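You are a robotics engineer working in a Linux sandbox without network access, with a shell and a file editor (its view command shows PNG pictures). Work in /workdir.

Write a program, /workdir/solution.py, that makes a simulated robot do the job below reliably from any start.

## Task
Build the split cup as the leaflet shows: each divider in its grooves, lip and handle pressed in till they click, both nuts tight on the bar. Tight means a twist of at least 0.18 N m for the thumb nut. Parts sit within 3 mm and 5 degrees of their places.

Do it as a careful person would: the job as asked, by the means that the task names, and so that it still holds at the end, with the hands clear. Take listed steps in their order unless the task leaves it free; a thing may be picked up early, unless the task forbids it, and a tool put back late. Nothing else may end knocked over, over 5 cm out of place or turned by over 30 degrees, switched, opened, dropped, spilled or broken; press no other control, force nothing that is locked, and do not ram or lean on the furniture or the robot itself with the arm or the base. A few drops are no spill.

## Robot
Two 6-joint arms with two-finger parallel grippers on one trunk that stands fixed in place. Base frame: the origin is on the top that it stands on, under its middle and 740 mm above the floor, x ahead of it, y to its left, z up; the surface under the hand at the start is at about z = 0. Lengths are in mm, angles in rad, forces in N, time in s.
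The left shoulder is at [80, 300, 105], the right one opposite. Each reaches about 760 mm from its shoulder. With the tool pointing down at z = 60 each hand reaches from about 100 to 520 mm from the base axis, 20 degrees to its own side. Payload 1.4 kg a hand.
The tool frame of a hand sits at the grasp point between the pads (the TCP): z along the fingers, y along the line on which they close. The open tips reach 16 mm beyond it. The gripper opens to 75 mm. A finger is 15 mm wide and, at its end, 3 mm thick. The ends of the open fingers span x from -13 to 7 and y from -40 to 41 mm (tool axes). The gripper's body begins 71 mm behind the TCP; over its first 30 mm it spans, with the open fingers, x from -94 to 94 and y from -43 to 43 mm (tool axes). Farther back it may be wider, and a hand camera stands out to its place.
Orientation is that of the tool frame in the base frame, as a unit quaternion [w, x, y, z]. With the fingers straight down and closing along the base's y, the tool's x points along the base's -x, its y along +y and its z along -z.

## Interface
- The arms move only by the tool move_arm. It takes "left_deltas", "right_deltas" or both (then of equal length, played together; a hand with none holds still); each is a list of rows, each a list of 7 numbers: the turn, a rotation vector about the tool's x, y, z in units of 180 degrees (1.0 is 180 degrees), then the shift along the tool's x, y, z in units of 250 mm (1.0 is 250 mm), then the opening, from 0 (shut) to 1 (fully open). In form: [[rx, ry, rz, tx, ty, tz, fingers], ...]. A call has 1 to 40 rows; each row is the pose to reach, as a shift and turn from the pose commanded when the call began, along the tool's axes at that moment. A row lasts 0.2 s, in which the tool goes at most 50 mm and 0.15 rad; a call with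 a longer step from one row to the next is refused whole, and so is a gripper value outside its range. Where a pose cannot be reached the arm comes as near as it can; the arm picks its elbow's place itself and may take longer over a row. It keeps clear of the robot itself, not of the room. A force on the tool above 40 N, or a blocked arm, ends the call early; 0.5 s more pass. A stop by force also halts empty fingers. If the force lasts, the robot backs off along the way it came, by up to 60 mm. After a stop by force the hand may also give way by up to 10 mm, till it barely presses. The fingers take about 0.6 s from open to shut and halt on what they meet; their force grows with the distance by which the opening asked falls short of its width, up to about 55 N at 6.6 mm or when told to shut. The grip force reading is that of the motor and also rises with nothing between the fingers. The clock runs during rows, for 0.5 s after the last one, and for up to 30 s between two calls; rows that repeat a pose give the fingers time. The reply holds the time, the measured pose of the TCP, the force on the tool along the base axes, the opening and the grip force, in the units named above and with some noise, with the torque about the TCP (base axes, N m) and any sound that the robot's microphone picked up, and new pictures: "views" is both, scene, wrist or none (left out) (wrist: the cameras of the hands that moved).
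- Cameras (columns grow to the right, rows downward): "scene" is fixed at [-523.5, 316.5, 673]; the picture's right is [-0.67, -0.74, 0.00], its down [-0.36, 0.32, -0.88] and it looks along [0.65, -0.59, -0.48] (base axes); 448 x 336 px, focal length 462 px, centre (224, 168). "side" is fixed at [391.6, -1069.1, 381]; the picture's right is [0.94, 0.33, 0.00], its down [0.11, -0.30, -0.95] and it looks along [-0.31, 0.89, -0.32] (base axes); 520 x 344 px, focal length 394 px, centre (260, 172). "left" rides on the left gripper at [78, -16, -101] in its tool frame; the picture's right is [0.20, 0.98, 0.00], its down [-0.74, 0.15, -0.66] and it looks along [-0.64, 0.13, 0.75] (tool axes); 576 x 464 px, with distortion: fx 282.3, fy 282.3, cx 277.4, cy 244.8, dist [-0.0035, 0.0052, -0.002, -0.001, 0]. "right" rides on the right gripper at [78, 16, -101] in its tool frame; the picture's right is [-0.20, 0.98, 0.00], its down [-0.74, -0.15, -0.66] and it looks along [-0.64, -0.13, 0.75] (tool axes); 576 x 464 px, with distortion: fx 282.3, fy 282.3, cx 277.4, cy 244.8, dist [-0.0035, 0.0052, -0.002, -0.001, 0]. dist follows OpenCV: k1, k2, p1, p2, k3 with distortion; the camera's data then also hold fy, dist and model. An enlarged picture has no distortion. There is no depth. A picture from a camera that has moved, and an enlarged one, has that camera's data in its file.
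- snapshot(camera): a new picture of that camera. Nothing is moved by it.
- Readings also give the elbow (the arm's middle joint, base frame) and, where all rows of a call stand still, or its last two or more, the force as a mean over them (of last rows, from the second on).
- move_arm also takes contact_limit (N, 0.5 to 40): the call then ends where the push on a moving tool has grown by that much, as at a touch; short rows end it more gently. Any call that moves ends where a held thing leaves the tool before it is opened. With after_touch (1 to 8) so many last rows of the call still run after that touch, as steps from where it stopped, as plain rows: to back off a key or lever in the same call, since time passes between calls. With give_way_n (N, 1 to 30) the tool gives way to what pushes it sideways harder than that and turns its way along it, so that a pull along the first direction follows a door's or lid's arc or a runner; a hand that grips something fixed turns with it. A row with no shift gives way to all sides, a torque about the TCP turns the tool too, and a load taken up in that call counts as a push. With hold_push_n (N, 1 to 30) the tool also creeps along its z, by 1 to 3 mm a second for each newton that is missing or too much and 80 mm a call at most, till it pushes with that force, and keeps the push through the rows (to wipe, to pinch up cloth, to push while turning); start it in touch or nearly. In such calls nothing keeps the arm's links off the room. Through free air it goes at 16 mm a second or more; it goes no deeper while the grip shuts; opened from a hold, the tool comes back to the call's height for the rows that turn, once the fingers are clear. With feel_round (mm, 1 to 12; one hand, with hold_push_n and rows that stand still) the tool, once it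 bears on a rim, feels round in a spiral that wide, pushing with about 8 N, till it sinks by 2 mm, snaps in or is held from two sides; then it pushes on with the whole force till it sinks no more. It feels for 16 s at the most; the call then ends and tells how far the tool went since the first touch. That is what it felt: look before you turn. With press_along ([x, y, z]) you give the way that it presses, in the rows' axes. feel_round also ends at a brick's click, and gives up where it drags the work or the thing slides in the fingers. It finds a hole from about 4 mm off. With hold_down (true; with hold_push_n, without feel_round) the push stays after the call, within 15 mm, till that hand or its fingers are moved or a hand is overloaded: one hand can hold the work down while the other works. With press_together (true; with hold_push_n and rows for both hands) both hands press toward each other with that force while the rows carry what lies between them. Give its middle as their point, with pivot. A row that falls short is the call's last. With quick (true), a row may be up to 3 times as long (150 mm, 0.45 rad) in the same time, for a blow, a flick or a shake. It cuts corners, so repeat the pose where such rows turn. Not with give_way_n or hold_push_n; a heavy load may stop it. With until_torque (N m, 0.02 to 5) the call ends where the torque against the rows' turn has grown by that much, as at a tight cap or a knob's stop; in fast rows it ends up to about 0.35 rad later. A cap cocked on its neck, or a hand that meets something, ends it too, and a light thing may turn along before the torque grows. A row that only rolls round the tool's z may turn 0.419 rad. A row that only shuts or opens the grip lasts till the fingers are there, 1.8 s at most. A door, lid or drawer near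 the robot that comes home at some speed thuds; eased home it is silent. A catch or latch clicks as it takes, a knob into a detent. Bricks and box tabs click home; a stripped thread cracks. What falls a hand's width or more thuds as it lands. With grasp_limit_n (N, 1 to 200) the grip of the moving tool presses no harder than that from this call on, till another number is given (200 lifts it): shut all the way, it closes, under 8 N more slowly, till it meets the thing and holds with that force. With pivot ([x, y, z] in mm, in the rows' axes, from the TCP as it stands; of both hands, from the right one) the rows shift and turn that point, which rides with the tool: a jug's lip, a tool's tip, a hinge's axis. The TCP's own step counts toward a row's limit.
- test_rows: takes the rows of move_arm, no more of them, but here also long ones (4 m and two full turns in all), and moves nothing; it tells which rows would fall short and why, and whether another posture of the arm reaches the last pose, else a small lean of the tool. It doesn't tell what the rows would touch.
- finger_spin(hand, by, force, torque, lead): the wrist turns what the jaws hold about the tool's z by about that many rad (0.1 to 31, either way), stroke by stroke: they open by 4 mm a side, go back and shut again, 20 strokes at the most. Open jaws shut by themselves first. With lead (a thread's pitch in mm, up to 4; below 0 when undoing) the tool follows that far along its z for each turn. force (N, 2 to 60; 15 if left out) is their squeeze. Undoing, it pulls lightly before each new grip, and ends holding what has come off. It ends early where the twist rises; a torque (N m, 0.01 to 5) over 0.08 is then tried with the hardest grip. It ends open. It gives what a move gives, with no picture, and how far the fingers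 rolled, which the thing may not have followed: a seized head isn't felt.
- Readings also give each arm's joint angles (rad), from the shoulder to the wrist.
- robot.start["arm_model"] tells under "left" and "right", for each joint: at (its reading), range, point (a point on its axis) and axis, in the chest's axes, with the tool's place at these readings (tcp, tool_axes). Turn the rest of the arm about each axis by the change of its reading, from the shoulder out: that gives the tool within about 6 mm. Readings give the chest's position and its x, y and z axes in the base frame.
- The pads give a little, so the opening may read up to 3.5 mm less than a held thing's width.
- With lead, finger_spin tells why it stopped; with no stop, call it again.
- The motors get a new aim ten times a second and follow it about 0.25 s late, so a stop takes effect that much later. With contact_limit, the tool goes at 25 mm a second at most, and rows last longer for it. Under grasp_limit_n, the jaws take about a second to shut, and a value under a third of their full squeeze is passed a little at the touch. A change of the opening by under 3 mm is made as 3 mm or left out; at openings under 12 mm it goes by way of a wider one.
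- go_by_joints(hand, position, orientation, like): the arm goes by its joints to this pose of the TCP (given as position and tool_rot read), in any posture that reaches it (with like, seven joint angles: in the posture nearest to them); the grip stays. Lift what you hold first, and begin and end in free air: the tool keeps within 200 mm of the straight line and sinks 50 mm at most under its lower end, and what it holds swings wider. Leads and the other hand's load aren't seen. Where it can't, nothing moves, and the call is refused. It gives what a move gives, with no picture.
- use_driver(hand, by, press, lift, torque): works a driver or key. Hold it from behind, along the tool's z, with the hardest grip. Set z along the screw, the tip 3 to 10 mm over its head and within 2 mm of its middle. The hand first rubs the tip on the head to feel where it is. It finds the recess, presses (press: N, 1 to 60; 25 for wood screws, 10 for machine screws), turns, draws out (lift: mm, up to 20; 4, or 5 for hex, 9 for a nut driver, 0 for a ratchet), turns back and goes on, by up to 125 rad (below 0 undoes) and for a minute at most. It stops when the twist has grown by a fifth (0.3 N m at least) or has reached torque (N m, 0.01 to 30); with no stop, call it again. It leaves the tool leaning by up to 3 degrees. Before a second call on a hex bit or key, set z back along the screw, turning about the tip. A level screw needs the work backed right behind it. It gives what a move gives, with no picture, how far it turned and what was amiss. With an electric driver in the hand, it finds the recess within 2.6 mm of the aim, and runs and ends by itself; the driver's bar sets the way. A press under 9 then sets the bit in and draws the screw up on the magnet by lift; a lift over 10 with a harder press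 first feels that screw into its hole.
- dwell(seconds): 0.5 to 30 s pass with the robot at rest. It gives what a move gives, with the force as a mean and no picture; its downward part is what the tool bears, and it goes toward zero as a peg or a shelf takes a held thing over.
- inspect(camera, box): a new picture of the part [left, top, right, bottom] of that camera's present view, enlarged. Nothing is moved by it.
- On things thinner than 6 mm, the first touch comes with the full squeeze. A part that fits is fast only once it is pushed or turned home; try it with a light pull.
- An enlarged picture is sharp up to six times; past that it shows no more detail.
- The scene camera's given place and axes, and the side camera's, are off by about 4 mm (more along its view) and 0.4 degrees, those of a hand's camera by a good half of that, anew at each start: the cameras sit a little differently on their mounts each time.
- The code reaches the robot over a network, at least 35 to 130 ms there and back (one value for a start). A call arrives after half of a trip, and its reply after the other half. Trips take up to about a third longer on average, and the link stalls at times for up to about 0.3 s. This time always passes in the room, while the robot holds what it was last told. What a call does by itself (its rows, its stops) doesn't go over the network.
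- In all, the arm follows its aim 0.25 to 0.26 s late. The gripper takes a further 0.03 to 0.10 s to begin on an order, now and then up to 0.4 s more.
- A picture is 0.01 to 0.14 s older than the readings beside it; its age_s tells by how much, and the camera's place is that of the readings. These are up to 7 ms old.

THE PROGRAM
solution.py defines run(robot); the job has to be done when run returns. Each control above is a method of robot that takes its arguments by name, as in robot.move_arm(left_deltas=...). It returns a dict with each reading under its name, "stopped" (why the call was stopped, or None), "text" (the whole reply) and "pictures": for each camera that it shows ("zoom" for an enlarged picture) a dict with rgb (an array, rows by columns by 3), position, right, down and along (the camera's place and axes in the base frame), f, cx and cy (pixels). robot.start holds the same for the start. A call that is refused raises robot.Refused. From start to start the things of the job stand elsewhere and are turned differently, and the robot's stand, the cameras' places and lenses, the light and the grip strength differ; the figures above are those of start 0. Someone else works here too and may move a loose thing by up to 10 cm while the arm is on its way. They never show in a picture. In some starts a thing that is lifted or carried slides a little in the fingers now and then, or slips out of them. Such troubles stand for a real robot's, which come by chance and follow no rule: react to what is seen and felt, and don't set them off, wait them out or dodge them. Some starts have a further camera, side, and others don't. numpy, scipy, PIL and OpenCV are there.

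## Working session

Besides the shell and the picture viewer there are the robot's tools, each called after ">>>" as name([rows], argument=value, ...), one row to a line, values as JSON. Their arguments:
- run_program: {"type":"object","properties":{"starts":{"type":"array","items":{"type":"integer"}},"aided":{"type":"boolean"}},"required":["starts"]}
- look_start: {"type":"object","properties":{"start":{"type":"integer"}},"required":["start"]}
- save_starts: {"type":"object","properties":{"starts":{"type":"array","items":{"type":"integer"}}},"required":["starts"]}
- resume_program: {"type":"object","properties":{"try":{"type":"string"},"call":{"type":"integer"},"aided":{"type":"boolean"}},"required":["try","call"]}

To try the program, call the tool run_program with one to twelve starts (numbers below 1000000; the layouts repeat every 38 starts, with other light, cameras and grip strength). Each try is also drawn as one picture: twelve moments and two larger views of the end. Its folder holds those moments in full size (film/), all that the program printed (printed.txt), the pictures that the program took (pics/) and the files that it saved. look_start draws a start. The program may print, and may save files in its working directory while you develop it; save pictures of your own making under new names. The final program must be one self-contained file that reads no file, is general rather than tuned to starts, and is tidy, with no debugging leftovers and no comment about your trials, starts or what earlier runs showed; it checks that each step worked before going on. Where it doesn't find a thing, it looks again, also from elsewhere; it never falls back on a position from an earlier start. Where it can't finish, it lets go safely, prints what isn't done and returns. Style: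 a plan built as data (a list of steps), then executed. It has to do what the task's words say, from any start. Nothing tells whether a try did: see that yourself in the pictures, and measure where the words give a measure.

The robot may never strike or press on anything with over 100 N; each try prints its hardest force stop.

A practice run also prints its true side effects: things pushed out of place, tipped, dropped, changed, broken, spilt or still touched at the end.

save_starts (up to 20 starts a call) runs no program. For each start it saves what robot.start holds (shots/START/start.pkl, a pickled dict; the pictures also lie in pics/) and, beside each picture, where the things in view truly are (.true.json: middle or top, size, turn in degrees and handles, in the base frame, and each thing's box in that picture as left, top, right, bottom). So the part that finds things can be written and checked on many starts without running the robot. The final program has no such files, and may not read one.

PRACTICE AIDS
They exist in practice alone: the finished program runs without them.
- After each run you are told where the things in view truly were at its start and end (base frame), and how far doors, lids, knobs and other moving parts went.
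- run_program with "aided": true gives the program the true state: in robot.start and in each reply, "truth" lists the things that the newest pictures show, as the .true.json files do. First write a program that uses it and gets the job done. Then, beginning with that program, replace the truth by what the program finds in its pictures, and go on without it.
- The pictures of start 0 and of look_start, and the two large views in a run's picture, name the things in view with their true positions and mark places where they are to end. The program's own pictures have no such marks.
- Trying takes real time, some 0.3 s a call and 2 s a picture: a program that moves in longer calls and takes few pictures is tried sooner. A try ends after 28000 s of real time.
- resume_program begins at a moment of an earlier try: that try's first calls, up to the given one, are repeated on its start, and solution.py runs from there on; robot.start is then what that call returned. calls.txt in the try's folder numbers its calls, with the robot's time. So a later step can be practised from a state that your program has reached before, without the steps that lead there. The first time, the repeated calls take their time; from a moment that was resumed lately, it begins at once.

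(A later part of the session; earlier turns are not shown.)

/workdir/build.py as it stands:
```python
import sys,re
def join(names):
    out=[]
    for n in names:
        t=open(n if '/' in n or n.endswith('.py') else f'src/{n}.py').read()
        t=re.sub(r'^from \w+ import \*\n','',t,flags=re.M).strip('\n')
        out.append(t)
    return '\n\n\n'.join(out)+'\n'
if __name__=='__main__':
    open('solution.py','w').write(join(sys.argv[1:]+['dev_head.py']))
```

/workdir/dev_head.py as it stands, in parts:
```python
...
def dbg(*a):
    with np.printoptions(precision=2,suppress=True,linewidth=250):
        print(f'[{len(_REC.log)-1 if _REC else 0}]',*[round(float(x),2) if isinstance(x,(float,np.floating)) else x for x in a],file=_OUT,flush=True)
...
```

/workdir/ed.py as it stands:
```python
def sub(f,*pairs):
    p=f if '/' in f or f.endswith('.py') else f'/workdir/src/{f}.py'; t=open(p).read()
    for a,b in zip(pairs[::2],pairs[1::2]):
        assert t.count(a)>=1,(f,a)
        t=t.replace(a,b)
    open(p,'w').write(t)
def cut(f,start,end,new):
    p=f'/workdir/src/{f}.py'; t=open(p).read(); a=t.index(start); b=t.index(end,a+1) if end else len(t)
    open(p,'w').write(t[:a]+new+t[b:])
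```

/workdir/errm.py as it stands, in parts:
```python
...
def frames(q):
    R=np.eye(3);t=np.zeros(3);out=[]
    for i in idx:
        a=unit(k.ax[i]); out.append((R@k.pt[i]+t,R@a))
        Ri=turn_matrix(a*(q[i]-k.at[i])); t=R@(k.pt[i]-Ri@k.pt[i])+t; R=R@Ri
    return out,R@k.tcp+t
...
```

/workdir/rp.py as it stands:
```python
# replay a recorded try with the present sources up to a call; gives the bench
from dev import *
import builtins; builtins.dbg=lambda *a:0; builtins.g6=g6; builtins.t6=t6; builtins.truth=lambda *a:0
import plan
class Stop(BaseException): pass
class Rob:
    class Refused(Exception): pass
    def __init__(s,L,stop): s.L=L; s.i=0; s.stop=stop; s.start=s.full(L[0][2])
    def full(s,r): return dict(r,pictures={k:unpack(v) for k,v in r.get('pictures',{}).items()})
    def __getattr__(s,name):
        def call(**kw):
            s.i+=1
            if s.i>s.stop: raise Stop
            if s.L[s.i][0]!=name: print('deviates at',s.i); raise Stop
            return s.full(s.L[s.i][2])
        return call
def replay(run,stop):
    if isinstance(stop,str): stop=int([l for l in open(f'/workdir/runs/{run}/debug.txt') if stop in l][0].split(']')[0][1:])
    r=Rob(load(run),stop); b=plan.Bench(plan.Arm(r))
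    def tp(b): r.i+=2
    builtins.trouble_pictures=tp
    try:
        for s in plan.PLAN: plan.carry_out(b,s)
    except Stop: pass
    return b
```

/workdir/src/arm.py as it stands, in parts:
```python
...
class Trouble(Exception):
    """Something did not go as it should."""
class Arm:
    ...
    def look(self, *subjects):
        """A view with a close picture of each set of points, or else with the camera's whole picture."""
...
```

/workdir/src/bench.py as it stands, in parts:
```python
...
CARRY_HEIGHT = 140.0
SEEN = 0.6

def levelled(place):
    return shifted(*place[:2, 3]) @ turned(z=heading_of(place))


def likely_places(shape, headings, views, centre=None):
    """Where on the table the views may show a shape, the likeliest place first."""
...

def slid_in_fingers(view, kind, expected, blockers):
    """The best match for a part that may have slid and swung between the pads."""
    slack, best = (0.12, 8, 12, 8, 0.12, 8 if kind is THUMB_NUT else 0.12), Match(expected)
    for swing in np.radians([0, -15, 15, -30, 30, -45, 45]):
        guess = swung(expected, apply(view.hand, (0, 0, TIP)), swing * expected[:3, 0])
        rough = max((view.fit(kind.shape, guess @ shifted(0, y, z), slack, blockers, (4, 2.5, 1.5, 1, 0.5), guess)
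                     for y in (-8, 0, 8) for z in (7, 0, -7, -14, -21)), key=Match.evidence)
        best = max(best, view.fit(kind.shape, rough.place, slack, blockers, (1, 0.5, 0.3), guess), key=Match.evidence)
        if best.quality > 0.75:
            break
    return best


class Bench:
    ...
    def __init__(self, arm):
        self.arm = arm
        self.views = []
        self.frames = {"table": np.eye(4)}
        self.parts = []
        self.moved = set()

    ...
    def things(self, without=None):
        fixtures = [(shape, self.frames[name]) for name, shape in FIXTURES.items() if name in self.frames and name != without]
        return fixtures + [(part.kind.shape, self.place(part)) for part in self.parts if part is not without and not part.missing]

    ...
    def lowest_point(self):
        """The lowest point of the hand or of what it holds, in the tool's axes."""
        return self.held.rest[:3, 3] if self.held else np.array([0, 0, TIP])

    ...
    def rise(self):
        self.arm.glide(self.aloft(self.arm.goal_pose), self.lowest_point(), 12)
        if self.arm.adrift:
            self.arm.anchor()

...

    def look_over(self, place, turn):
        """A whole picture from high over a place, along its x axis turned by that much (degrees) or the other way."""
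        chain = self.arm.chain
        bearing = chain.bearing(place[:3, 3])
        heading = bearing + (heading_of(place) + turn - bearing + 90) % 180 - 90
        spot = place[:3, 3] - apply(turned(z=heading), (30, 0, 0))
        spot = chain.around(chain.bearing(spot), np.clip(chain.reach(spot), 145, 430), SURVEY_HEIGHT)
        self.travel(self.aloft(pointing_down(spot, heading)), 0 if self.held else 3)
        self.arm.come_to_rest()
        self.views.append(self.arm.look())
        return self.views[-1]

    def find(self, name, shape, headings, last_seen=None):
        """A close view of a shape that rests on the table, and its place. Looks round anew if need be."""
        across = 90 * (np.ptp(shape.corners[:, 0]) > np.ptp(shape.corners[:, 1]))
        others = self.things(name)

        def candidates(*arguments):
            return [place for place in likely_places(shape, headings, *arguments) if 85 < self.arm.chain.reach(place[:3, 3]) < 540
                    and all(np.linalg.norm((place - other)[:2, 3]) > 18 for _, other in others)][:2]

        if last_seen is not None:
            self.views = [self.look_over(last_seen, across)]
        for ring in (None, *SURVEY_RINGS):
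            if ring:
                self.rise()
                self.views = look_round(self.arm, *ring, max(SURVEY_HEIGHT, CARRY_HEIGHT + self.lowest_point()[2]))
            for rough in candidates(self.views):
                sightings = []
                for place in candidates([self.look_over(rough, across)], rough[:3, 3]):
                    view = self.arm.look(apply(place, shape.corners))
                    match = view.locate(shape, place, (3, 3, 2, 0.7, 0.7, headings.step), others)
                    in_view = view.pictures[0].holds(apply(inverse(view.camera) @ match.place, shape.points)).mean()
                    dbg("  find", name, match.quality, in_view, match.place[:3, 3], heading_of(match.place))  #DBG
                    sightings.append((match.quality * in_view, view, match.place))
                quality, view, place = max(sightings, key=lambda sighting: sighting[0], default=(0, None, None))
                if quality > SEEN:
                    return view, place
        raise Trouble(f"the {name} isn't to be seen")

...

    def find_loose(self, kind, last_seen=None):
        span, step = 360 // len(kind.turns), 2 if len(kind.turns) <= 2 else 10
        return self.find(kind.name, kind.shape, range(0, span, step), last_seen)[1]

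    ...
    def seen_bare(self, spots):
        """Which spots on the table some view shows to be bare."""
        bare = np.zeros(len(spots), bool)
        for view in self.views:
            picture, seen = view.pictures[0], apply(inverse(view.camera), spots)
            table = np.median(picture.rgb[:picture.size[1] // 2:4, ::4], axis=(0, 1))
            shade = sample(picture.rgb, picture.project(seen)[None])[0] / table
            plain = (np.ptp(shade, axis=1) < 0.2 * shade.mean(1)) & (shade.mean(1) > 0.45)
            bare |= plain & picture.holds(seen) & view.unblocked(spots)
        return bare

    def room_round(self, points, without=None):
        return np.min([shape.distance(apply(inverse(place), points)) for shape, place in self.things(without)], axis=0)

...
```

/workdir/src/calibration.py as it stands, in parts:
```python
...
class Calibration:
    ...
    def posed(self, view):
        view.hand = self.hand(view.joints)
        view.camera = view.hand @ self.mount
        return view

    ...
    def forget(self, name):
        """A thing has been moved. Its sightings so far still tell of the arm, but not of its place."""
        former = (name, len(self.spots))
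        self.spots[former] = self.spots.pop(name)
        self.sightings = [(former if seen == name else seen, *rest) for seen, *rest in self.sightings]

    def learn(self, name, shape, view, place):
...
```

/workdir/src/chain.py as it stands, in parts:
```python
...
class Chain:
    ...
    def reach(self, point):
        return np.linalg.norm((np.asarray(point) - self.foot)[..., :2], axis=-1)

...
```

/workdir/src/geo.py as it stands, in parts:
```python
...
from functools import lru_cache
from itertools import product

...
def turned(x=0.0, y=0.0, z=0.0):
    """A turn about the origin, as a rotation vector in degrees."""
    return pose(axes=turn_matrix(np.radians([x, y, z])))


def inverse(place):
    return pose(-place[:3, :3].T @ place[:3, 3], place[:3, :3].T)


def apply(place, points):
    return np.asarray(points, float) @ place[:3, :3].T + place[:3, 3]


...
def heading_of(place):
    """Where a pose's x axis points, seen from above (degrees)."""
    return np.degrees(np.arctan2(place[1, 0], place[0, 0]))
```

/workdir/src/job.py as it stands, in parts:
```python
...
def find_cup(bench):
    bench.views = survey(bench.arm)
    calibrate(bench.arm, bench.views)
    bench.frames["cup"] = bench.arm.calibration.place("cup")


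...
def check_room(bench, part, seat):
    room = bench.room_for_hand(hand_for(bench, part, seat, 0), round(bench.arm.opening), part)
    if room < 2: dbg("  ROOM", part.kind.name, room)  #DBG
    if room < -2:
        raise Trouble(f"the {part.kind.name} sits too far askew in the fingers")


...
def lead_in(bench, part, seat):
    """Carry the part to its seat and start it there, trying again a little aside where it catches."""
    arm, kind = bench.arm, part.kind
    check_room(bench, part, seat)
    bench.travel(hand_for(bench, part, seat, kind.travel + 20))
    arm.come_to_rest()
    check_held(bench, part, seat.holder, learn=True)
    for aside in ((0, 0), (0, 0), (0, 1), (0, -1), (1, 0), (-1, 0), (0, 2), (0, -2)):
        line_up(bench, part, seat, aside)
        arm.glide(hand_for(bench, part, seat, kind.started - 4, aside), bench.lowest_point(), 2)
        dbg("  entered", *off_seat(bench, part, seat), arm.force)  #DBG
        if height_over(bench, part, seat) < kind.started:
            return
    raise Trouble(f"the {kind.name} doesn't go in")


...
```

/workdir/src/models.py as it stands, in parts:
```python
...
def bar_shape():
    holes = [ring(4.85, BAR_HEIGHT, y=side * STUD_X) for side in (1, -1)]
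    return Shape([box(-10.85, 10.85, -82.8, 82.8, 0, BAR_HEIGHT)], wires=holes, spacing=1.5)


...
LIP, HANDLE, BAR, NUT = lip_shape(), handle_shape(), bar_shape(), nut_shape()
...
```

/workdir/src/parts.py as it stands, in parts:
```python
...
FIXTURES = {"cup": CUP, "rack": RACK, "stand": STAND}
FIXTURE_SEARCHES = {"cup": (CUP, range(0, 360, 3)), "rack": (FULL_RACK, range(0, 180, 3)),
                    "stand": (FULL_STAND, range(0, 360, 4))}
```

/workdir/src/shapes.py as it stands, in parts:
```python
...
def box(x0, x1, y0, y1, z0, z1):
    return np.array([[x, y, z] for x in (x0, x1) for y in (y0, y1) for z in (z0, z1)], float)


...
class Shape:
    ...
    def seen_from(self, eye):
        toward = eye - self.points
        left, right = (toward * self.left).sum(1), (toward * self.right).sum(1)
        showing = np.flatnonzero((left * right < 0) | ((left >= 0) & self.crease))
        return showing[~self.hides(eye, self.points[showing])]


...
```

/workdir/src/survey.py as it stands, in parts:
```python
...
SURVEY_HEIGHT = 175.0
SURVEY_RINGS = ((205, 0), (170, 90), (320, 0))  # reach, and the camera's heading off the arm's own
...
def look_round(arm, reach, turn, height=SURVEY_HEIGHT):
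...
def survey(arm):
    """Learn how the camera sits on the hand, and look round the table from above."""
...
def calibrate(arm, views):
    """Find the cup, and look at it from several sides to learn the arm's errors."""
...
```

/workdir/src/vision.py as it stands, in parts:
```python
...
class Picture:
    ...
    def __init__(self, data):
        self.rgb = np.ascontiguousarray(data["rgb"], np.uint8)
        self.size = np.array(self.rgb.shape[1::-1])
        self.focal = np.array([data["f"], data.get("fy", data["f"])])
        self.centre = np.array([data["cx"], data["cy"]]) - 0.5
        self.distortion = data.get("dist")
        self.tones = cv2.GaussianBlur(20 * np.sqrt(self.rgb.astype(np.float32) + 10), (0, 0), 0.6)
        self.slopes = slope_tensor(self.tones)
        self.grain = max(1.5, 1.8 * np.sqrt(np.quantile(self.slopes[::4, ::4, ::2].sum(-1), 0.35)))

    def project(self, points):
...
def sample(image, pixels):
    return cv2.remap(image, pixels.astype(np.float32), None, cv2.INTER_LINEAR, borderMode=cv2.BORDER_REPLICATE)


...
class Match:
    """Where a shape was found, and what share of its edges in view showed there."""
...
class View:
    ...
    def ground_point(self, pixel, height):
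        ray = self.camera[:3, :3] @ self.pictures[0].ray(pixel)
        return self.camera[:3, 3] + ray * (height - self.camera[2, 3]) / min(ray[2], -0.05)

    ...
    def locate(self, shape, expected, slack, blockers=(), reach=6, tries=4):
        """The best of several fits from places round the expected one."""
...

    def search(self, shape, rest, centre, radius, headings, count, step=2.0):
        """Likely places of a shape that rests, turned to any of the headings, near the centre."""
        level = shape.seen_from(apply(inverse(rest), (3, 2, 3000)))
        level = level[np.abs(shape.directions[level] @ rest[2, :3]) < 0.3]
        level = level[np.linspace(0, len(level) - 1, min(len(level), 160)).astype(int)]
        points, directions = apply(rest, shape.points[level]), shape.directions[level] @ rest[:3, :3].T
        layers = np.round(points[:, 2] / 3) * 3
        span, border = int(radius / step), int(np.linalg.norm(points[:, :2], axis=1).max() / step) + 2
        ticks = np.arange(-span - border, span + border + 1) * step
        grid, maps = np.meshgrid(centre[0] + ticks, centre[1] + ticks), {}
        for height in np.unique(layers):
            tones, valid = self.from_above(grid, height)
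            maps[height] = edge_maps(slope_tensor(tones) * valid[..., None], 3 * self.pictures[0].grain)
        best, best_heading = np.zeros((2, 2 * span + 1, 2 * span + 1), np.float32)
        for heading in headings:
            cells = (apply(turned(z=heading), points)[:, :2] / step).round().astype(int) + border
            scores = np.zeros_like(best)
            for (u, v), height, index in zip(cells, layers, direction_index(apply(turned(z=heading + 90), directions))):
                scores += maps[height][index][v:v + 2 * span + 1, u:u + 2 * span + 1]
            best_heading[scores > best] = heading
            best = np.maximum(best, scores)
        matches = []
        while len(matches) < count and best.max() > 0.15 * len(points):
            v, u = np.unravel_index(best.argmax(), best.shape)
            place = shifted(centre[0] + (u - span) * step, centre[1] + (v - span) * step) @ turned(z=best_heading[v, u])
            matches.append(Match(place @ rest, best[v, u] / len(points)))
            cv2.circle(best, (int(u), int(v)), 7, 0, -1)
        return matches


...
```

View /workdir/pics/a.png

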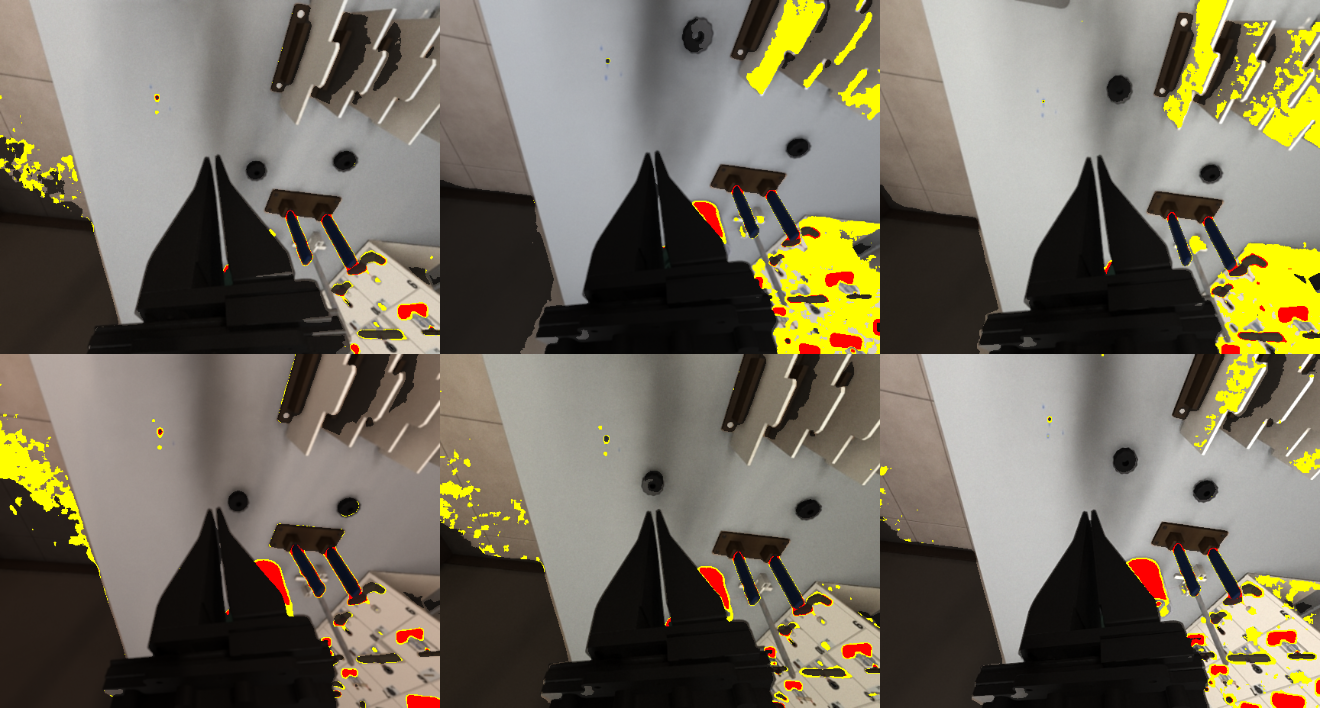

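```bash
cd /workdir && python - <<'E'
from ed import *
sub('vision','''headings, count, step=2.0):
        """Likely places of a shape that rests, turned to any of the headings, near the centre."""''','''headings, step=2.0):
        """Yields places of a shape that rests, turned to any of the headings, near the centre; the likeliest first."""''',
'''        matches = []
        while len(matches) < count and best.max() > 0.15 * len(points):''','''        while best.max() > 0.15 * len(points):''',
'''            matches.append(Match(place @ rest, best[v, u] / len(points)))
            cv2.circle(best, (int(u), int(v)), 7, 0, -1)
        return matches
''','''            yield Match(place @ rest, best[v, u] / len(points))
            cv2.circle(best, (int(u), int(v)), 7, 0, -1)
''')
sub('geo','import product','import islice, product')
sub('models','box(-10.85, 10.85,','box(-10.92, 10.92,')
cut('bench','def levelled','def slid_in_fingers','')
cut('bench','    def find(self','    def find_loose','''    def likely_places(self, name, shape, headings, views, centre=None):
        """The two free places on the table, within reach, where the views most likely show a shape."""
        def possible(guess):
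            return 85 < self.arm.chain.reach(guess.place[:3, 3]) < 540 and self.room_round(apply(guess.place, [(0, 0, 3)]), name)[0] > 1

        matches, places = [], []
        for view in views:
            middle, radius = (view.ground_point(view.pictures[0].centre, 0), 330) if centre is None else (centre, 130)
            for guess in islice(filter(possible, view.search(shape, np.eye(4), middle, radius, headings)), 4):
                match = view.locate(shape, guess.place, (3, 3, 1.5, 0.7, 0.7, headings.step), reach=0, tries=1)
                matches.append(Match(match.place, match.quality * guess.quality))
        for match in sorted(matches, key=lambda match: -match.quality):
            if all(np.linalg.norm((match.place - place)[:2, 3]) > 12 for place in places):
                places.append(match.place)
        return places[:2]

    def find(self, name, shape, headings, last_seen=None):
        """A close view of a shape that rests on the table, and its place. Looks round anew if need be."""
        across = 90 * (np.ptp(shape.corners[:, 0]) > np.ptp(shape.corners[:, 1]))
        views = self.last_round if last_seen is None else [self.look_over(last_seen, across)]
        for ring in (None, *SURVEY_RINGS):
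            if ring:
                self.rise()
                views = self.keep(look_round(self.arm, *ring, max(SURVEY_HEIGHT, CARRY_HEIGHT + self.lowest_point()[2])))
            for rough in self.likely_places(name, shape, headings, views):
                sightings = []
                for place in self.likely_places(name, shape, headings, [self.look_over(rough, across)], rough[:3, 3]):
                    view = self.arm.look(apply(place, shape.corners))
                    match = view.locate(shape, place, (3, 3, 2, 0.7, 0.7, headings.step), self.things(name))
                    in_view = match.length / len(shape.seen_from(apply(inverse(place), view.camera[:3, 3])))
                    dbg("  find", name, match.quality, in_view, match.place[:3, 3], heading_of(match.place))  #DBG
                    sightings.append((match.quality * min(1, in_view + 0.15), view, match.place))
                quality, view, place = max(sightings, key=lambda sighting: sighting[0], default=(0, None, None))
                if quality > SEEN:
                    return view, place
        raise Trouble(f"the {name} isn't to be seen")

    def find_fixture(self, name):
        shape, headings = FIXTURE_SEARCHES[name]
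        if name in self.frames:
            view, place = self.find(name, FIXTURES[name], headings, self.frames[name])
            self.arm.calibration.forget(name)
            if name == "rack" and place[:3, 0] @ self.frames[name][:3, 0] < 0:
                place = place @ turned(z=180)
        else:
            view, place = self.find(name, shape, headings)
        seen = inverse(view.camera) @ place
        self.arm.calibration.learn(name, FIXTURES[name], view, place)
        self.frames[name] = self.arm.calibration.posed(view).camera @ seen
        self.moved.discard(name)
        return view

''')
sub('bench','''        self.views = []
''','''        self.views, self.last_round = [], []
''','''    def look_over(''','''    def keep(self, views):
        self.views, self.last_round = self.views + views, views
        return views

    def look_over(''',
'''            shade = sample(picture.rgb, picture.project(seen)[None])[0] / table
            plain = (np.ptp(shade, axis=1) < 0.2 * shade.mean(1)) & (shade.mean(1) > 0.45)
''','''            red, green, blue = (sample(picture.soft, picture.project(seen)[None])[0] / table).T
            # Light and shade make the table darker, warmer or cooler, but not greener or pinker.
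            plain = (green > 0.45) & (np.abs(red - blue) < 0.2 * green) & (np.abs(red + blue - 2 * green) < 0.05 * green)
''',
"        for view in self.views:\n            picture, seen","        for view in self.views[-24:]:\n            picture, seen",
"picture.rgb[:picture.size[1] // 2:4, ::4]","picture.soft[:picture.size[1] // 2:12, ::12]")
sub('vision','''        self.slopes = slope_tensor''','''        self.soft = cv2.blur(self.rgb, (7, 7))
        self.slopes = slope_tensor''')
sub('job','''    bench.views = survey(bench.arm)
    calibrate(bench.arm, bench.views)
''','''    views = survey(bench.arm)
    calibrate(bench.arm, views)
    bench.keep(views)
''',"((0, 0), (0, 0), (0, 1), (0, -1), (1, 0), (-1, 0), (0, 2), (0, -2))","((0, 0), (0, -1), (0, 0), (0, 1), (1, 0), (-1, 0), (0, -2), (0, 2))",
"if room < 2: dbg","if room < 0: dbg")
E
cat > t_f.py <<'E'
from rp import *
from plan import *
for run in sys.argv[1:]:
    b=replay(run,'STEP slide in the wide'); print(run,{k:v[:2,3] for k,v in b.frames.items()})
    for n,s,h in (('bar',BAR,range(0,180,2)),('nut',NUT,range(0,30,10)),('stand',*FIXTURE_SEARCHES['stand'])):
        print('  ',n,[np.r_[p[:2,3],heading_of(p)].round() for p in b.likely_places(n,s,h,b.last_round)])
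E
python t_f.py 025_start97 024_start21 025_start26; grep -h "find rack\|find stand" runs/025_*/debug.txt | cut -c1-40 | sort | uniq | head -8
```

```text
025_start97 {'table': array([0., 0.]), 'cup': array([ 291.62, -211.47]), 'rack': array([ 452.11, -371.2 ])}
   bar [array([ 167., -157.,  145.]), array([ 449., -445.,   48.])]
   nut [array([ 336., -505.,    4.]), array([ 511., -503.,    5.])]
   stand [array([ 92., -55.,  46.]), array([  45., -621.,   46.])]
024_start21 {'table': array([0., 0.]), 'cup': array([ 290.55, -211.23]), 'rack': array([ 450.88, -370.81])}
   bar [array([ 167., -158.,  145.]), array([ 462., -457.,   48.])]
   nut [array([ 336., -505.,    4.]), array([ 511., -505.,    4.])]
   stand [array([ 91., -56.,  46.]), array([ 82., -67.,  46.])]
025_start26 {'table': array([0., 0.]), 'cup': array([ 293.44, -197.93]), 'rack': array([ 295.17, -425.53])}
   bar [array([156., -89.,  90.]), array([142., -90.,  90.])]
   nut [array([ 157., -424.,   13.]), array([ 294., -562.,    5.])]
   stand [array([262.,  54.,   0.]), array([261.,  42.,   0.])]
[338]   find stand 0.91 1.0 [260.6   50.
[339]   find stand 0.44 1.0 [266.17  50.
[348]   find stand 0.9 1.0 [243.86  51.4
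[349]   find stand 0.44 1.0 [248.68  51.
[355]   find stand 0.93 1.0 [256.43  53.
[356]   find stand 0.48 1.0 [262.16  53.
[362]   find stand 0.91 1.0 [276.16  48.
[363]   find stand 0.48 1.0 [282.06  49.
```

```bash
cd /workdir && python build.py $(cat LIB) && python -c "import solution"
```

```text
(no output)
```

>>> run_program(starts=[135,30,31,32,33,34,35,36,37,14,4,2])

```text
start 135: the program ran to its end; ended at 741 s after 617 calls; force stops 0; side effects: none; picture: runs/026_start135/film.png
truly, at the start (base frame, mm): narrow divider middle [409.0, -404.0, 47.0], turned -45.0 degrees; medium divider middle [494.0, -319.0, 47.0], turned -45.0 degrees; wide divider middle [467.0, -346.0, 47.0], turned -45.0 degrees; medium divider middle [383.0, -431.0, 47.0], turned -45.0 degrees; narrow divider middle [438.0, -375.0, 47.0], turned -45.0 degrees; clamp bar middle [156.0, -161.0, 6.0], turned -36.0 degrees; thumb nut middle [319.0, -506.0, 8.0], turned -12.0 degrees; thumb nut middle [492.0, -509.0, 8.0], turned -8.0 degrees; cup handle middle [58.0, -84.0, 42.0], turned -45.0 degrees; pouring lip middle [108.0, -36.0, 39.0], turned -45.0 degrees; leaflet middle [409.0, 1.0, 133.0], turned -30.0 degrees; split cup middle [277.0, -213.0, 59.0], turned -45.0 degrees; scraper middle [571.0, -532.0, 61.0], turned -45.0 degrees
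truly, at the end (base frame, mm): narrow divider middle [306.0, -188.0, 51.0], turned -45.0 degrees; medium divider middle [265.0, -229.0, 51.0], turned -45.0 degrees; wide divider middle [279.0, -215.0, 51.0], turned -45.0 degrees; medium divider middle [292.0, -202.0, 51.0], turned -45.0 degrees; narrow divider middle [252.0, -242.0, 51.0], turned -45.0 degrees; clamp bar middle [156.0, -161.0, 6.0], turned -36.0 degrees; thumb nut middle [319.0, -506.0, 8.0], turned -12.0 degrees; thumb nut middle [492.0, -509.0, 8.0], turned -8.0 degrees; cup handle middle [216.0, -152.0, 55.0], turned -45.0 degrees; pouring lip middle [331.0, -268.0, 71.0], turned -45.0 degrees; split cup middle [277.0, -213.0, 59.0], turned -45.0 degrees; leaflet middle [409.0, 1.0, 133.0], turned -30.0 degrees; scraper middle [571.0, -532.0, 61.0], turned -45.0 degrees; scraper middle [614.0, -489.0, 61.0], turned -45.0 degrees
Trying to lay the bar over the studs: the bar leaves the hand no room.
Trying to lay the bar over the studs: the bar leaves the hand no room.
Trying to lay the bar over the studs: the bar leaves the hand no room.
Trying to lay the bar over the studs: the bar leaves the hand no room.
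Trying to lay the bar over the studs: the bar leaves the hand no room.
Trying to lay the bar over the studs: the bar leaves the hand no room.
Not done: lay the bar over the studs; find the first nut; find the second nut; screw the first nut tight; screw the second nut tight.
cpu 46 calls 618 pictures 153

start 30: the program ran to its end; ended at 1271 s after 1027 calls; force stops 0; side effects: none; picture: runs/026_start30/film.png
truly, at the start (base frame, mm): narrow divider middle [254.0, -425.0, 47.0], turned -90.0 degrees; medium divider middle [374.0, -425.0, 47.0], turned -90.0 degrees; wide divider middle [336.0, -425.0, 47.0], turned -90.0 degrees; medium divider middle [216.0, -425.0, 47.0], turned -90.0 degrees; narrow divider middle [294.0, -425.0, 47.0], turned -90.0 degrees; clamp bar middle [374.0, -23.0, 6.0], turned -76.0 degrees; thumb nut middle [119.0, -482.0, 8.0], turned -58.0 degrees; thumb nut middle [220.0, -528.0, 8.0], turned -62.0 degrees; cup handle middle [231.0, 50.0, 42.0], turned -90.0 degrees; pouring lip middle [301.0, 48.0, 39.0], turned -90.0 degrees; scraper middle [278.0, -630.0, 61.0], turned -90.0 degrees; scraper middle [338.0, -630.0, 61.0], turned -90.0 degrees; beaker middle [253.0, -730.0, 45.0], turned -90.0 degrees; paddle middle [363.0, -730.0, 83.0], turned -90.0 degrees; mixer stand middle [278.0, -910.0, 77.0], turned -90.0 degrees; spout middle [78.0, 450.0, 26.0], turned -90.0 degrees
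truly, at the end (base frame, mm): narrow divider middle [333.0, -201.0, 51.0], turned 90.0 degrees; medium divider middle [276.0, -200.0, 51.0], turned 90.0 degrees; wide divider middle [295.0, -199.0, 51.0], turned 90.0 degrees; medium divider middle [314.0, -200.0, 51.0], turned 90.0 degrees; narrow divider middle [257.0, -199.0, 51.0], turned 90.0 degrees; clamp bar middle [295.0, -199.0, 99.0], turned -90.0 degrees; thumb nut middle [225.0, -200.0, 112.0], turned 133.0 degrees; thumb nut middle [363.0, -201.0, 112.0], turned 62.0 degrees; cup handle middle [295.0, -111.0, 55.0], turned -90.0 degrees; pouring lip middle [294.0, -274.0, 71.0], turned -91.0 degrees; scraper middle [278.0, -630.0, 61.0], turned -90.0 degrees; scraper middle [338.0, -630.0, 61.0], turned -90.0 degrees; split cup middle [294.0, -196.0, 59.0], turned -90.0 degrees; beaker middle [253.0, -730.0, 45.0], turned -90.0 degrees; paddle middle [363.0, -730.0, 83.0], turned -90.0 degrees; spout middle [78.0, 450.0, 26.0], turned -90.0 degrees
The split cup is built.
cpu 45 calls 1028 pictures 181

start 31: the program ran to its end; ended at 1319 s after 1047 calls; force stops 0; side effects: none; picture: runs/026_start31/film.png
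truly, at the start (base frame, mm): narrow divider middle [254.0, -425.0, 47.0], turned -90.0 degrees; medium divider middle [374.0, -425.0, 47.0], turned -90.0 degrees; wide divider middle [336.0, -425.0, 47.0], turned -90.0 degrees; medium divider middle [216.0, -425.0, 47.0], turned -90.0 degrees; narrow divider middle [294.0, -425.0, 47.0], turned -90.0 degrees; clamp bar middle [327.0, -40.0, 6.0], turned -97.0 degrees; thumb nut middle [167.0, -490.0, 8.0], turned -86.0 degrees; thumb nut middle [255.0, -525.0, 8.0], turned -110.0 degrees; cup handle middle [231.0, 50.0, 42.0], turned -90.0 degrees; pouring lip middle [301.0, 48.0, 39.0], turned -90.0 degrees; scraper middle [278.0, -630.0, 61.0], turned -90.0 degrees; beaker middle [253.0, -730.0, 45.0], turned -90.0 degrees; scraper middle [334.0, -630.0, 61.0], turned -90.0 degrees; paddle middle [363.0, -730.0, 83.0], turned -90.0 degrees; flat stick middle [235.0, 505.0, 109.0], turned 180.0 degrees; drip glass middle [218.0, 505.0, 50.0], turned -90.0 degrees
truly, at the end (base frame, mm): narrow divider middle [333.0, -200.0, 51.0], turned 90.0 degrees; medium divider middle [276.0, -200.0, 51.0], turned 90.0 degrees; wide divider middle [295.0, -200.0, 51.0], turned 90.0 degrees; medium divider middle [314.0, -200.0, 51.0], turned 90.0 degrees; narrow divider middle [257.0, -200.0, 51.0], turned 90.0 degrees; clamp bar middle [296.0, -199.0, 99.0], turned -90.0 degrees; thumb nut middle [226.0, -200.0, 112.0], turned 103.0 degrees; thumb nut middle [364.0, -201.0, 112.0], turned 6.0 degrees; cup handle middle [296.0, -111.0, 55.0], turned -90.0 degrees; pouring lip middle [294.0, -274.0, 71.0], turned -90.0 degrees; scraper middle [278.0, -630.0, 61.0], turned -90.0 degrees; scraper middle [334.0, -630.0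, 61.0], turned -90.0 degrees; flat stick middle [235.0, 505.0, 109.0], turned 180.0 degrees; split cup middle [295.0, -196.0, 59.0], turned -90.0 degrees; drip glass middle [218.0, 505.0, 50.0], turned -90.0 degrees; beaker middle [253.0, -730.0, 45.0], turned -90.0 degrees
The split cup is built.
cpu 45 calls 1048 pictures 179

start 32: the program ran to its end; ended at 1339 s after 1031 calls; force stops 0; side effects: none; picture: runs/026_start32/film.png
truly, at the start (base frame, mm): narrow divider middle [254.0, -425.0, 47.0], turned -90.0 degrees; medium divider middle [374.0, -425.0, 47.0], turned -90.0 degrees; wide divider middle [336.0, -425.0, 47.0], turned -90.0 degrees; medium divider middle [216.0, -425.0, 47.0], turned -90.0 degrees; narrow divider middle [294.0, -425.0, 47.0], turned -90.0 degrees; clamp bar middle [342.0, -63.0, 6.0], turned -75.0 degrees; thumb nut middle [159.0, -540.0, 8.0], turned -81.0 degrees; thumb nut middle [378.0, -538.0, 8.0], turned -101.0 degrees; cup handle middle [231.0, 50.0, 42.0], turned -90.0 degrees; pouring lip middle [301.0, 48.0, 39.0], turned -90.0 degrees; scraper middle [278.0, -630.0, 61.0], turned -90.0 degrees; beaker middle [253.0, -730.0, 45.0], turned -90.0 degrees; scraper middle [338.0, -630.0, 61.0], turned -90.0 degrees; paddle middle [363.0, -730.0, 83.0], turned -90.0 degrees; mixer stand middle [278.0, -910.0, 77.0], turned -90.0 degrees; spout middle [78.0, 450.0, 26.0], turned -90.0 degrees
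truly, at the end (base frame, mm): narrow divider middle [333.0, -202.0, 51.0], turned 89.0 degrees; medium divider middle [276.0, -201.0, 51.0], turned 90.0 degrees; wide divider middle [294.0, -201.0, 51.0], turned 90.0 degrees; medium divider middle [314.0, -201.0, 51.0], turned 90.0 degrees; narrow divider middle [257.0, -201.0, 51.0], turned 90.0 degrees; clamp bar middle [294.0, -200.0, 99.0], turned -90.0 degrees; thumb nut middle [364.0, -201.0, 112.0], turned 95.0 degrees; thumb nut middle [226.0, -200.0, 112.0], turned 45.0 degrees; cup handle middle [295.0, -111.0, 55.0], turned -90.0 degrees; pouring lip middle [294.0, -274.0, 71.0], turned -90.0 degrees; scraper middle [278.0, -630.0, 61.0], turned -90.0 degrees; scraper middle [338.0, -630.0, 61.0], turned -90.0 degrees; split cup middle [295.0, -197.0, 59.0], turned -90.0 degrees; beaker middle [253.0, -730.0, 45.0], turned -90.0 degrees; paddle middle [363.0, -730.0, 83.0], turned -90.0 degrees; spout middle [78.0, 450.0, 26.0], turned -90.0 degrees
The split cup is built.
cpu 47 calls 1032 pictures 185

start 33: the program ran to its end; ended at 1433 s after 1151 calls; force stops 0; side effects: none; picture: runs/026_start33/film.png
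truly, at the start (base frame, mm): narrow divider middle [254.0, -425.0, 47.0], turned -90.0 degrees; medium divider middle [374.0, -425.0, 47.0], turned -90.0 degrees; wide divider middle [336.0, -425.0, 47.0], turned -90.0 degrees; medium divider middle [216.0, -425.0, 47.0], turned -90.0 degrees; narrow divider middle [294.0, -425.0, 47.0], turned -90.0 degrees; clamp bar middle [269.0, -35.0, 6.0], turned -72.0 degrees; thumb nut middle [133.0, -447.0, 8.0], turned -112.0 degrees; thumb nut middle [386.0, -551.0, 8.0], turned -89.0 degrees; cup handle middle [231.0, 50.0, 42.0], turned -90.0 degrees; pouring lip middle [301.0, 48.0, 39.0], turned -90.0 degrees; scraper middle [282.0, -630.0, 61.0], turned -90.0 degrees; beaker middle [253.0, -730.0, 45.0], turned -90.0 degrees; scraper middle [338.0, -630.0, 61.0], turned -90.0 degrees; paddle middle [363.0, -730.0, 83.0], turned -90.0 degrees; mixer stand middle [278.0, -910.0, 77.0], turned -90.0 degrees; spout middle [78.0, 450.0, 26.0], turned -90.0 degrees
truly, at the end (base frame, mm): narrow divider middle [333.0, -200.0, 51.0], turned 90.0 degrees; medium divider middle [276.0, -201.0, 51.0], turned 90.0 degrees; wide divider middle [294.0, -200.0, 51.0], turned 90.0 degrees; medium divider middle [314.0, -201.0, 51.0], turned 90.0 degrees; narrow divider middle [257.0, -201.0, 51.0], turned 90.0 degrees; clamp bar middle [294.0, -199.0, 99.0], turned -90.0 degrees; thumb nut middle [363.0, -200.0, 112.0], turned 93.0 degrees; thumb nut middle [225.0, -200.0, 112.0], turned 75.0 degrees; cup handle middle [295.0, -111.0, 55.0], turned -90.0 degrees; pouring lip middle [294.0, -274.0, 71.0], turned -90.0 degrees; scraper middle [282.0, -630.0, 61.0], turned -90.0 degrees; scraper middle [338.0, -630.0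, 61.0], turned -90.0 degrees; split cup middle [294.0, -196.0, 59.0], turned -90.0 degrees; beaker middle [253.0, -730.0, 45.0], turned -90.0 degrees; paddle middle [363.0, -730.0, 83.0], turned -90.0 degrees; spout middle [78.0, 450.0, 26.0], turned -90.0 degrees
Trying to click in the lip: the fingers don't get round the lip.
Trying to screw the first nut tight: the fingers don't get round the nut.
The split cup is built.
cpu 50 calls 1152 pictures 201

start 34: the program ran to its end; ended at 1330 s after 1065 calls; force stops 0; side effects: none; picture: runs/026_start34/film.png
truly, at the start (base frame, mm): narrow divider middle [254.0, -425.0, 47.0], turned -90.0 degrees; medium divider middle [374.0, -425.0, 47.0], turned -90.0 degrees; wide divider middle [336.0, -425.0, 47.0], turned -90.0 degrees; medium divider middle [216.0, -425.0, 47.0], turned -90.0 degrees; narrow divider middle [294.0, -425.0, 47.0], turned -90.0 degrees; clamp bar middle [292.0, -62.0, 6.0], turned -66.0 degrees; thumb nut middle [189.0, -535.0, 8.0], turned -57.0 degrees; thumb nut middle [383.0, -559.0, 8.0], turned -90.0 degrees; cup handle middle [231.0, 50.0, 42.0], turned -90.0 degrees; pouring lip middle [301.0, 48.0, 39.0], turned -90.0 degrees; scraper middle [278.0, -630.0, 61.0], turned -89.0 degrees; beaker middle [253.0, -730.0, 45.0], turned -90.0 degrees; scraper middle [338.0, -630.0, 61.0], turned -90.0 degrees; paddle middle [363.0, -730.0, 83.0], turned -90.0 degrees; flat stick middle [235.0, 505.0, 109.0], turned 180.0 degrees; mixer stand middle [278.0, -910.0, 77.0], turned -90.0 degrees
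truly, at the end (base frame, mm): narrow divider middle [332.0, -201.0, 51.0], turned 90.0 degrees; medium divider middle [275.0, -200.0, 51.0], turned 90.0 degrees; wide divider middle [294.0, -201.0, 51.0], turned 90.0 degrees; medium divider middle [313.0, -200.0, 51.0], turned 90.0 degrees; narrow divider middle [256.0, -199.0, 51.0], turned 90.0 degrees; clamp bar middle [294.0, -200.0, 99.0], turned -90.0 degrees; thumb nut middle [363.0, -201.0, 112.0], turned 93.0 degrees; thumb nut middle [225.0, -200.0, 112.0], turned 76.0 degrees; cup handle middle [295.0, -111.0, 55.0], turned -90.0 degrees; pouring lip middle [294.0, -274.0, 71.0], turned -91.0 degrees; scraper middle [278.0, -630.0, 61.0], turned -89.0 degrees; scraper middle [338.0, -630.0, 61.0], turned -90.0 degrees; flat stick middle [235.0, 505.0, 109.0], turned 180.0 degrees; split cup middle [294.0, -197.0, 59.0], turned -90.0 degrees; beaker middle [253.0, -730.0, 45.0], turned -90.0 degrees; paddle middle [363.0, -730.0, 83.0], turned -90.0 degrees
The split cup is built.
cpu 49 calls 1066 pictures 193

start 35: the program ran to its end; ended at 1246 s after 993 calls; force stops 0; side effects: none; picture: runs/026_start35/film.png
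truly, at the start (base frame, mm): narrow divider middle [254.0, -425.0, 47.0], turned -90.0 degrees; medium divider middle [374.0, -425.0, 47.0], turned -90.0 degrees; wide divider middle [336.0, -425.0, 47.0], turned -90.0 degrees; medium divider middle [216.0, -425.0, 47.0], turned -90.0 degrees; narrow divider middle [294.0, -425.0, 47.0], turned -90.0 degrees; clamp bar middle [214.0, -77.0, 6.0], turned -100.0 degrees; thumb nut middle [191.0, -511.0, 8.0], turned -79.0 degrees; thumb nut middle [324.0, -532.0, 8.0], turned -119.0 degrees; cup handle middle [231.0, 50.0, 42.0], turned -90.0 degrees; pouring lip middle [301.0, 48.0, 39.0], turned -90.0 degrees; scraper middle [278.0, -630.0, 61.0], turned -90.0 degrees; beaker middle [253.0, -730.0, 45.0], turned -90.0 degrees; scraper middle [338.0, -630.0, 61.0], turned -90.0 degrees; paddle middle [363.0, -730.0, 83.0], turned -90.0 degrees; mixer stand middle [278.0, -910.0, 77.0], turned -90.0 degrees; spout middle [78.0, 450.0, 26.0], turned -90.0 degrees
truly, at the end (base frame, mm): narrow divider middle [333.0, -200.0, 51.0], turned 90.0 degrees; medium divider middle [275.0, -199.0, 51.0], turned 90.0 degrees; wide divider middle [294.0, -200.0, 51.0], turned 90.0 degrees; medium divider middle [313.0, -200.0, 51.0], turned 90.0 degrees; narrow divider middle [256.0, -199.0, 51.0], turned 90.0 degrees; clamp bar middle [295.0, -199.0, 99.0], turned 89.0 degrees; thumb nut middle [363.0, -201.0, 112.0], turned 95.0 degrees; thumb nut middle [226.0, -199.0, 112.0], turned 14.0 degrees; cup handle middle [295.0, -111.0, 55.0], turned -91.0 degrees; pouring lip middle [294.0, -274.0, 71.0], turned -91.0 degrees; scraper middle [278.0, -630.0, 61.0], turned -90.0 degrees; scraper middle [338.0, -630.0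, 61.0], turned -90.0 degrees; split cup middle [295.0, -196.0, 59.0], turned -90.0 degrees; beaker middle [253.0, -730.0, 45.0], turned -90.0 degrees; paddle middle [363.0, -730.0, 83.0], turned -90.0 degrees; spout middle [78.0, 450.0, 26.0], turned -90.0 degrees
The split cup is built.
cpu 46 calls 994 pictures 183

start 36: the program ran to its end; ended at 1356 s after 1080 calls; force stops 0; side effects: none; picture: runs/026_start36/film.png
truly, at the start (base frame, mm): narrow divider middle [254.0, -425.0, 47.0], turned -90.0 degrees; medium divider middle [374.0, -425.0, 47.0], turned -90.0 degrees; wide divider middle [336.0, -425.0, 47.0], turned -90.0 degrees; medium divider middle [216.0, -425.0, 47.0], turned -90.0 degrees; narrow divider middle [294.0, -425.0, 47.0], turned -90.0 degrees; clamp bar middle [349.0, -29.0, 6.0], turned -95.0 degrees; thumb nut middle [201.0, -550.0, 8.0], turned -57.0 degrees; thumb nut middle [159.0, -453.0, 8.0], turned -60.0 degrees; cup handle middle [231.0, 50.0, 42.0], turned -90.0 degrees; pouring lip middle [301.0, 48.0, 39.0], turned -90.0 degrees; scraper middle [278.0, -630.0, 61.0], turned -90.0 degrees; scraper middle [338.0, -630.0, 61.0], turned -90.0 degrees; beaker middle [253.0, -730.0, 45.0], turned -90.0 degrees; flat stick middle [235.0, 505.0, 109.0], turned 180.0 degrees; drip glass middle [218.0, 505.0, 50.0], turned -90.0 degrees; spout cap middle [153.0, 435.0, 11.0], turned -90.0 degrees
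truly, at the end (base frame, mm): narrow divider middle [332.0, -202.0, 51.0], turned 90.0 degrees; medium divider middle [276.0, -201.0, 51.0], turned 90.0 degrees; wide divider middle [295.0, -201.0, 51.0], turned 90.0 degrees; medium divider middle [313.0, -201.0, 51.0], turned 90.0 degrees; narrow divider middle [257.0, -201.0, 51.0], turned 90.0 degrees; clamp bar middle [294.0, -201.0, 99.0], turned -90.0 degrees; thumb nut middle [226.0, -200.0, 112.0], turned 171.0 degrees; thumb nut middle [364.0, -200.0, 112.0], turned 157.0 degrees; cup handle middle [295.0, -111.0, 55.0], turned -90.0 degrees; pouring lip middle [294.0, -274.0, 71.0], turned -90.0 degrees; scraper middle [278.0, -630.0, 61.0], turned -90.0 degrees; scraper middle [338.0, -630.0, 61.0], turned -90.0 degrees; flat stick middle [235.0, 505.0, 109.0], turned 180.0 degrees; split cup middle [295.0, -197.0, 59.0], turned -90.0 degrees; drip glass middle [218.0, 505.0, 50.0], turned -90.0 degrees; spout cap middle [153.0, 435.0, 11.0], turned -90.0 degrees
The split cup is built.
cpu 49 calls 1081 pictures 191

start 37: the program ran to its end; ended at 1411 s after 1145 calls; force stops 0; side effects: none; picture: runs/026_start37/film.png
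truly, at the start (base frame, mm): narrow divider middle [254.0, -425.0, 47.0], turned -90.0 degrees; medium divider middle [374.0, -425.0, 47.0], turned -90.0 degrees; wide divider middle [336.0, -425.0, 47.0], turned -90.0 degrees; medium divider middle [216.0, -425.0, 47.0], turned -90.0 degrees; narrow divider middle [294.0, -425.0, 47.0], turned -90.0 degrees; clamp bar middle [245.0, -53.0, 6.0], turned -105.0 degrees; thumb nut middle [134.0, -536.0, 8.0], turned -81.0 degrees; thumb nut middle [199.0, -559.0, 8.0], turned -86.0 degrees; cup handle middle [231.0, 50.0, 42.0], turned -90.0 degrees; pouring lip middle [301.0, 48.0, 39.0], turned -90.0 degrees; scraper middle [278.0, -630.0, 61.0], turned -90.0 degrees; scraper middle [338.0, -630.0, 61.0], turned -90.0 degrees; beaker middle [253.0, -730.0, 45.0], turned -90.0 degrees; flat stick middle [235.0, 505.0, 109.0], turned 180.0 degrees; paddle middle [363.0, -730.0, 83.0], turned -90.0 degrees; drip glass middle [218.0, 505.0, 50.0], turned -90.0 degrees
truly, at the end (base frame, mm): narrow divider middle [332.0, -201.0, 51.0], turned 89.0 degrees; medium divider middle [275.0, -200.0, 51.0], turned 90.0 degrees; wide divider middle [294.0, -200.0, 51.0], turned 90.0 degrees; medium divider middle [313.0, -201.0, 51.0], turned 90.0 degrees; narrow divider middle [256.0, -200.0, 51.0], turned 90.0 degrees; clamp bar middle [294.0, -200.0, 99.0], turned 89.0 degrees; thumb nut middle [363.0, -200.0, 112.0], turned 94.0 degrees; thumb nut middle [225.0, -199.0, 112.0], turned 133.0 degrees; cup handle middle [295.0, -110.0, 55.0], turned -90.0 degrees; pouring lip middle [294.0, -274.0, 71.0], turned -91.0 degrees; scraper middle [278.0, -630.0, 61.0], turned -90.0 degrees; scraper middle [338.0, -630.0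, 61.0], turned -90.0 degrees; flat stick middle [235.0, 505.0, 109.0], turned 180.0 degrees; drip glass middle [218.0, 505.0, 50.0], turned -90.0 degrees; split cup middle [294.0, -196.0, 59.0], turned -90.0 degrees; spout cap middle [153.0, 435.0, 11.0], turned -90.0 degrees
The split cup is built.
cpu 49 calls 1146 pictures 191

start 14: the simulator could not run this start; take another

start 4: the program ran to its end; ended at 1379 s after 1032 calls; force stops 0; side effects: none; picture: runs/026_start4/film.png
truly, at the start (base frame, mm): narrow divider middle [254.0, -425.0, 47.0], turned -90.0 degrees; medium divider middle [374.0, -425.0, 47.0], turned -90.0 degrees; wide divider middle [336.0, -425.0, 47.0], turned -90.0 degrees; medium divider middle [216.0, -425.0, 47.0], turned -90.0 degrees; narrow divider middle [294.0, -425.0, 47.0], turned -90.0 degrees; clamp bar middle [226.0, -36.0, 6.0], turned -107.0 degrees; thumb nut middle [165.0, -425.0, 8.0], turned -82.0 degrees; thumb nut middle [158.0, -521.0, 8.0], turned -109.0 degrees; cup handle middle [231.0, 50.0, 42.0], turned -90.0 degrees; pouring lip middle [301.0, 48.0, 39.0], turned -90.0 degrees; scraper middle [278.0, -630.0, 61.0], turned -90.0 degrees; beaker middle [253.0, -730.0, 45.0], turned -90.0 degrees; scraper middle [338.0, -630.0, 61.0], turned -90.0 degrees; paddle middle [363.0, -730.0, 83.0], turned -90.0 degrees; flat stick middle [235.0, 505.0, 109.0], turned 180.0 degrees; drip glass middle [218.0, 505.0, 50.0], turned -90.0 degrees
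truly, at the end (base frame, mm): narrow divider middle [333.0, -200.0, 51.0], turned 90.0 degrees; medium divider middle [276.0, -200.0, 51.0], turned 90.0 degrees; wide divider middle [295.0, -200.0, 51.0], turned 90.0 degrees; medium divider middle [314.0, -201.0, 51.0], turned 90.0 degrees; narrow divider middle [257.0, -200.0, 51.0], turned 90.0 degrees; clamp bar middle [295.0, -199.0, 99.0], turned 90.0 degrees; thumb nut middle [225.0, -200.0, 112.0], turned 132.0 degrees; thumb nut middle [363.0, -200.0, 112.0], turned 62.0 degrees; cup handle middle [295.0, -110.0, 55.0], turned -90.0 degrees; pouring lip middle [294.0, -274.0, 71.0], turned -90.0 degrees; scraper middle [278.0, -630.0, 61.0], turned -90.0 degrees; scraper middle [338.0, -630.0, 61.0], turned -90.0 degrees; flat stick middle [235.0, 505.0, 109.0], turned 180.0 degrees; split cup middle [294.0, -196.0, 59.0], turned -90.0 degrees; drip glass middle [218.0, 505.0, 50.0], turned -90.0 degrees; spout cap middle [153.0, 435.0, 11.0], turned -90.0 degrees
The split cup is built.
cpu 48 calls 1033 pictures 187

start 2: the program ran to its end; ended at 1305 s after 1069 calls; force stops 0; side effects: none; picture: runs/026_start2/film.png
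truly, at the start (base frame, mm): narrow divider middle [254.0, -425.0, 47.0], turned -90.0 degrees; medium divider middle [374.0, -425.0, 47.0], turned -90.0 degrees; wide divider middle [336.0, -425.0, 47.0], turned -90.0 degrees; medium divider middle [216.0, -425.0, 47.0], turned -90.0 degrees; narrow divider middle [294.0, -425.0, 47.0], turned -90.0 degrees; clamp bar middle [184.0, -57.0, 6.0], turned -100.0 degrees; thumb nut middle [186.0, -512.0, 8.0], turned -70.0 degrees; cup handle middle [231.0, 50.0, 42.0], turned -90.0 degrees; pouring lip middle [301.0, 48.0, 39.0], turned -90.0 degrees; scraper middle [278.0, -630.0, 61.0], turned -90.0 degrees; beaker middle [253.0, -730.0, 45.0], turned -90.0 degrees; scraper middle [338.0, -630.0, 61.0], turned -90.0 degrees; paddle middle [363.0, -730.0, 83.0], turned -90.0 degrees; flat stick middle [235.0, 505.0, 109.0], turned 180.0 degrees; drip glass middle [218.0, 505.0, 50.0], turned -90.0 degrees; mixer stand middle [278.0, -910.0, 77.0], turned -90.0 degrees
truly, at the end (base frame, mm): narrow divider middle [333.0, -202.0, 51.0], turned 89.0 degrees; medium divider middle [276.0, -200.0, 51.0], turned 90.0 degrees; wide divider middle [295.0, -201.0, 51.0], turned 90.0 degrees; medium divider middle [314.0, -201.0, 51.0], turned 90.0 degrees; narrow divider middle [257.0, -201.0, 51.0], turned 90.0 degrees; clamp bar middle [294.0, -200.0, 99.0], turned -90.0 degrees; thumb nut middle [363.0, -201.0, 112.0], turned 92.0 degrees; thumb nut middle [225.0, -200.0, 112.0], turned 74.0 degrees; cup handle middle [295.0, -111.0, 55.0], turned -90.0 degrees; pouring lip middle [294.0, -274.0, 71.0], turned -90.0 degrees; scraper middle [278.0, -630.0, 61.0], turned -90.0 degrees; scraper middle [338.0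, -630.0, 61.0], turned -90.0 degrees; flat stick middle [235.0, 505.0, 109.0], turned 180.0 degrees; split cup middle [294.0, -197.0, 59.0], turned -90.0 degrees; drip glass middle [218.0, 505.0, 50.0], turned -90.0 degrees; beaker middle [253.0, -730.0, 45.0], turned -90.0 degrees
The split cup is built.
cpu 47 calls 1070 pictures 187
```

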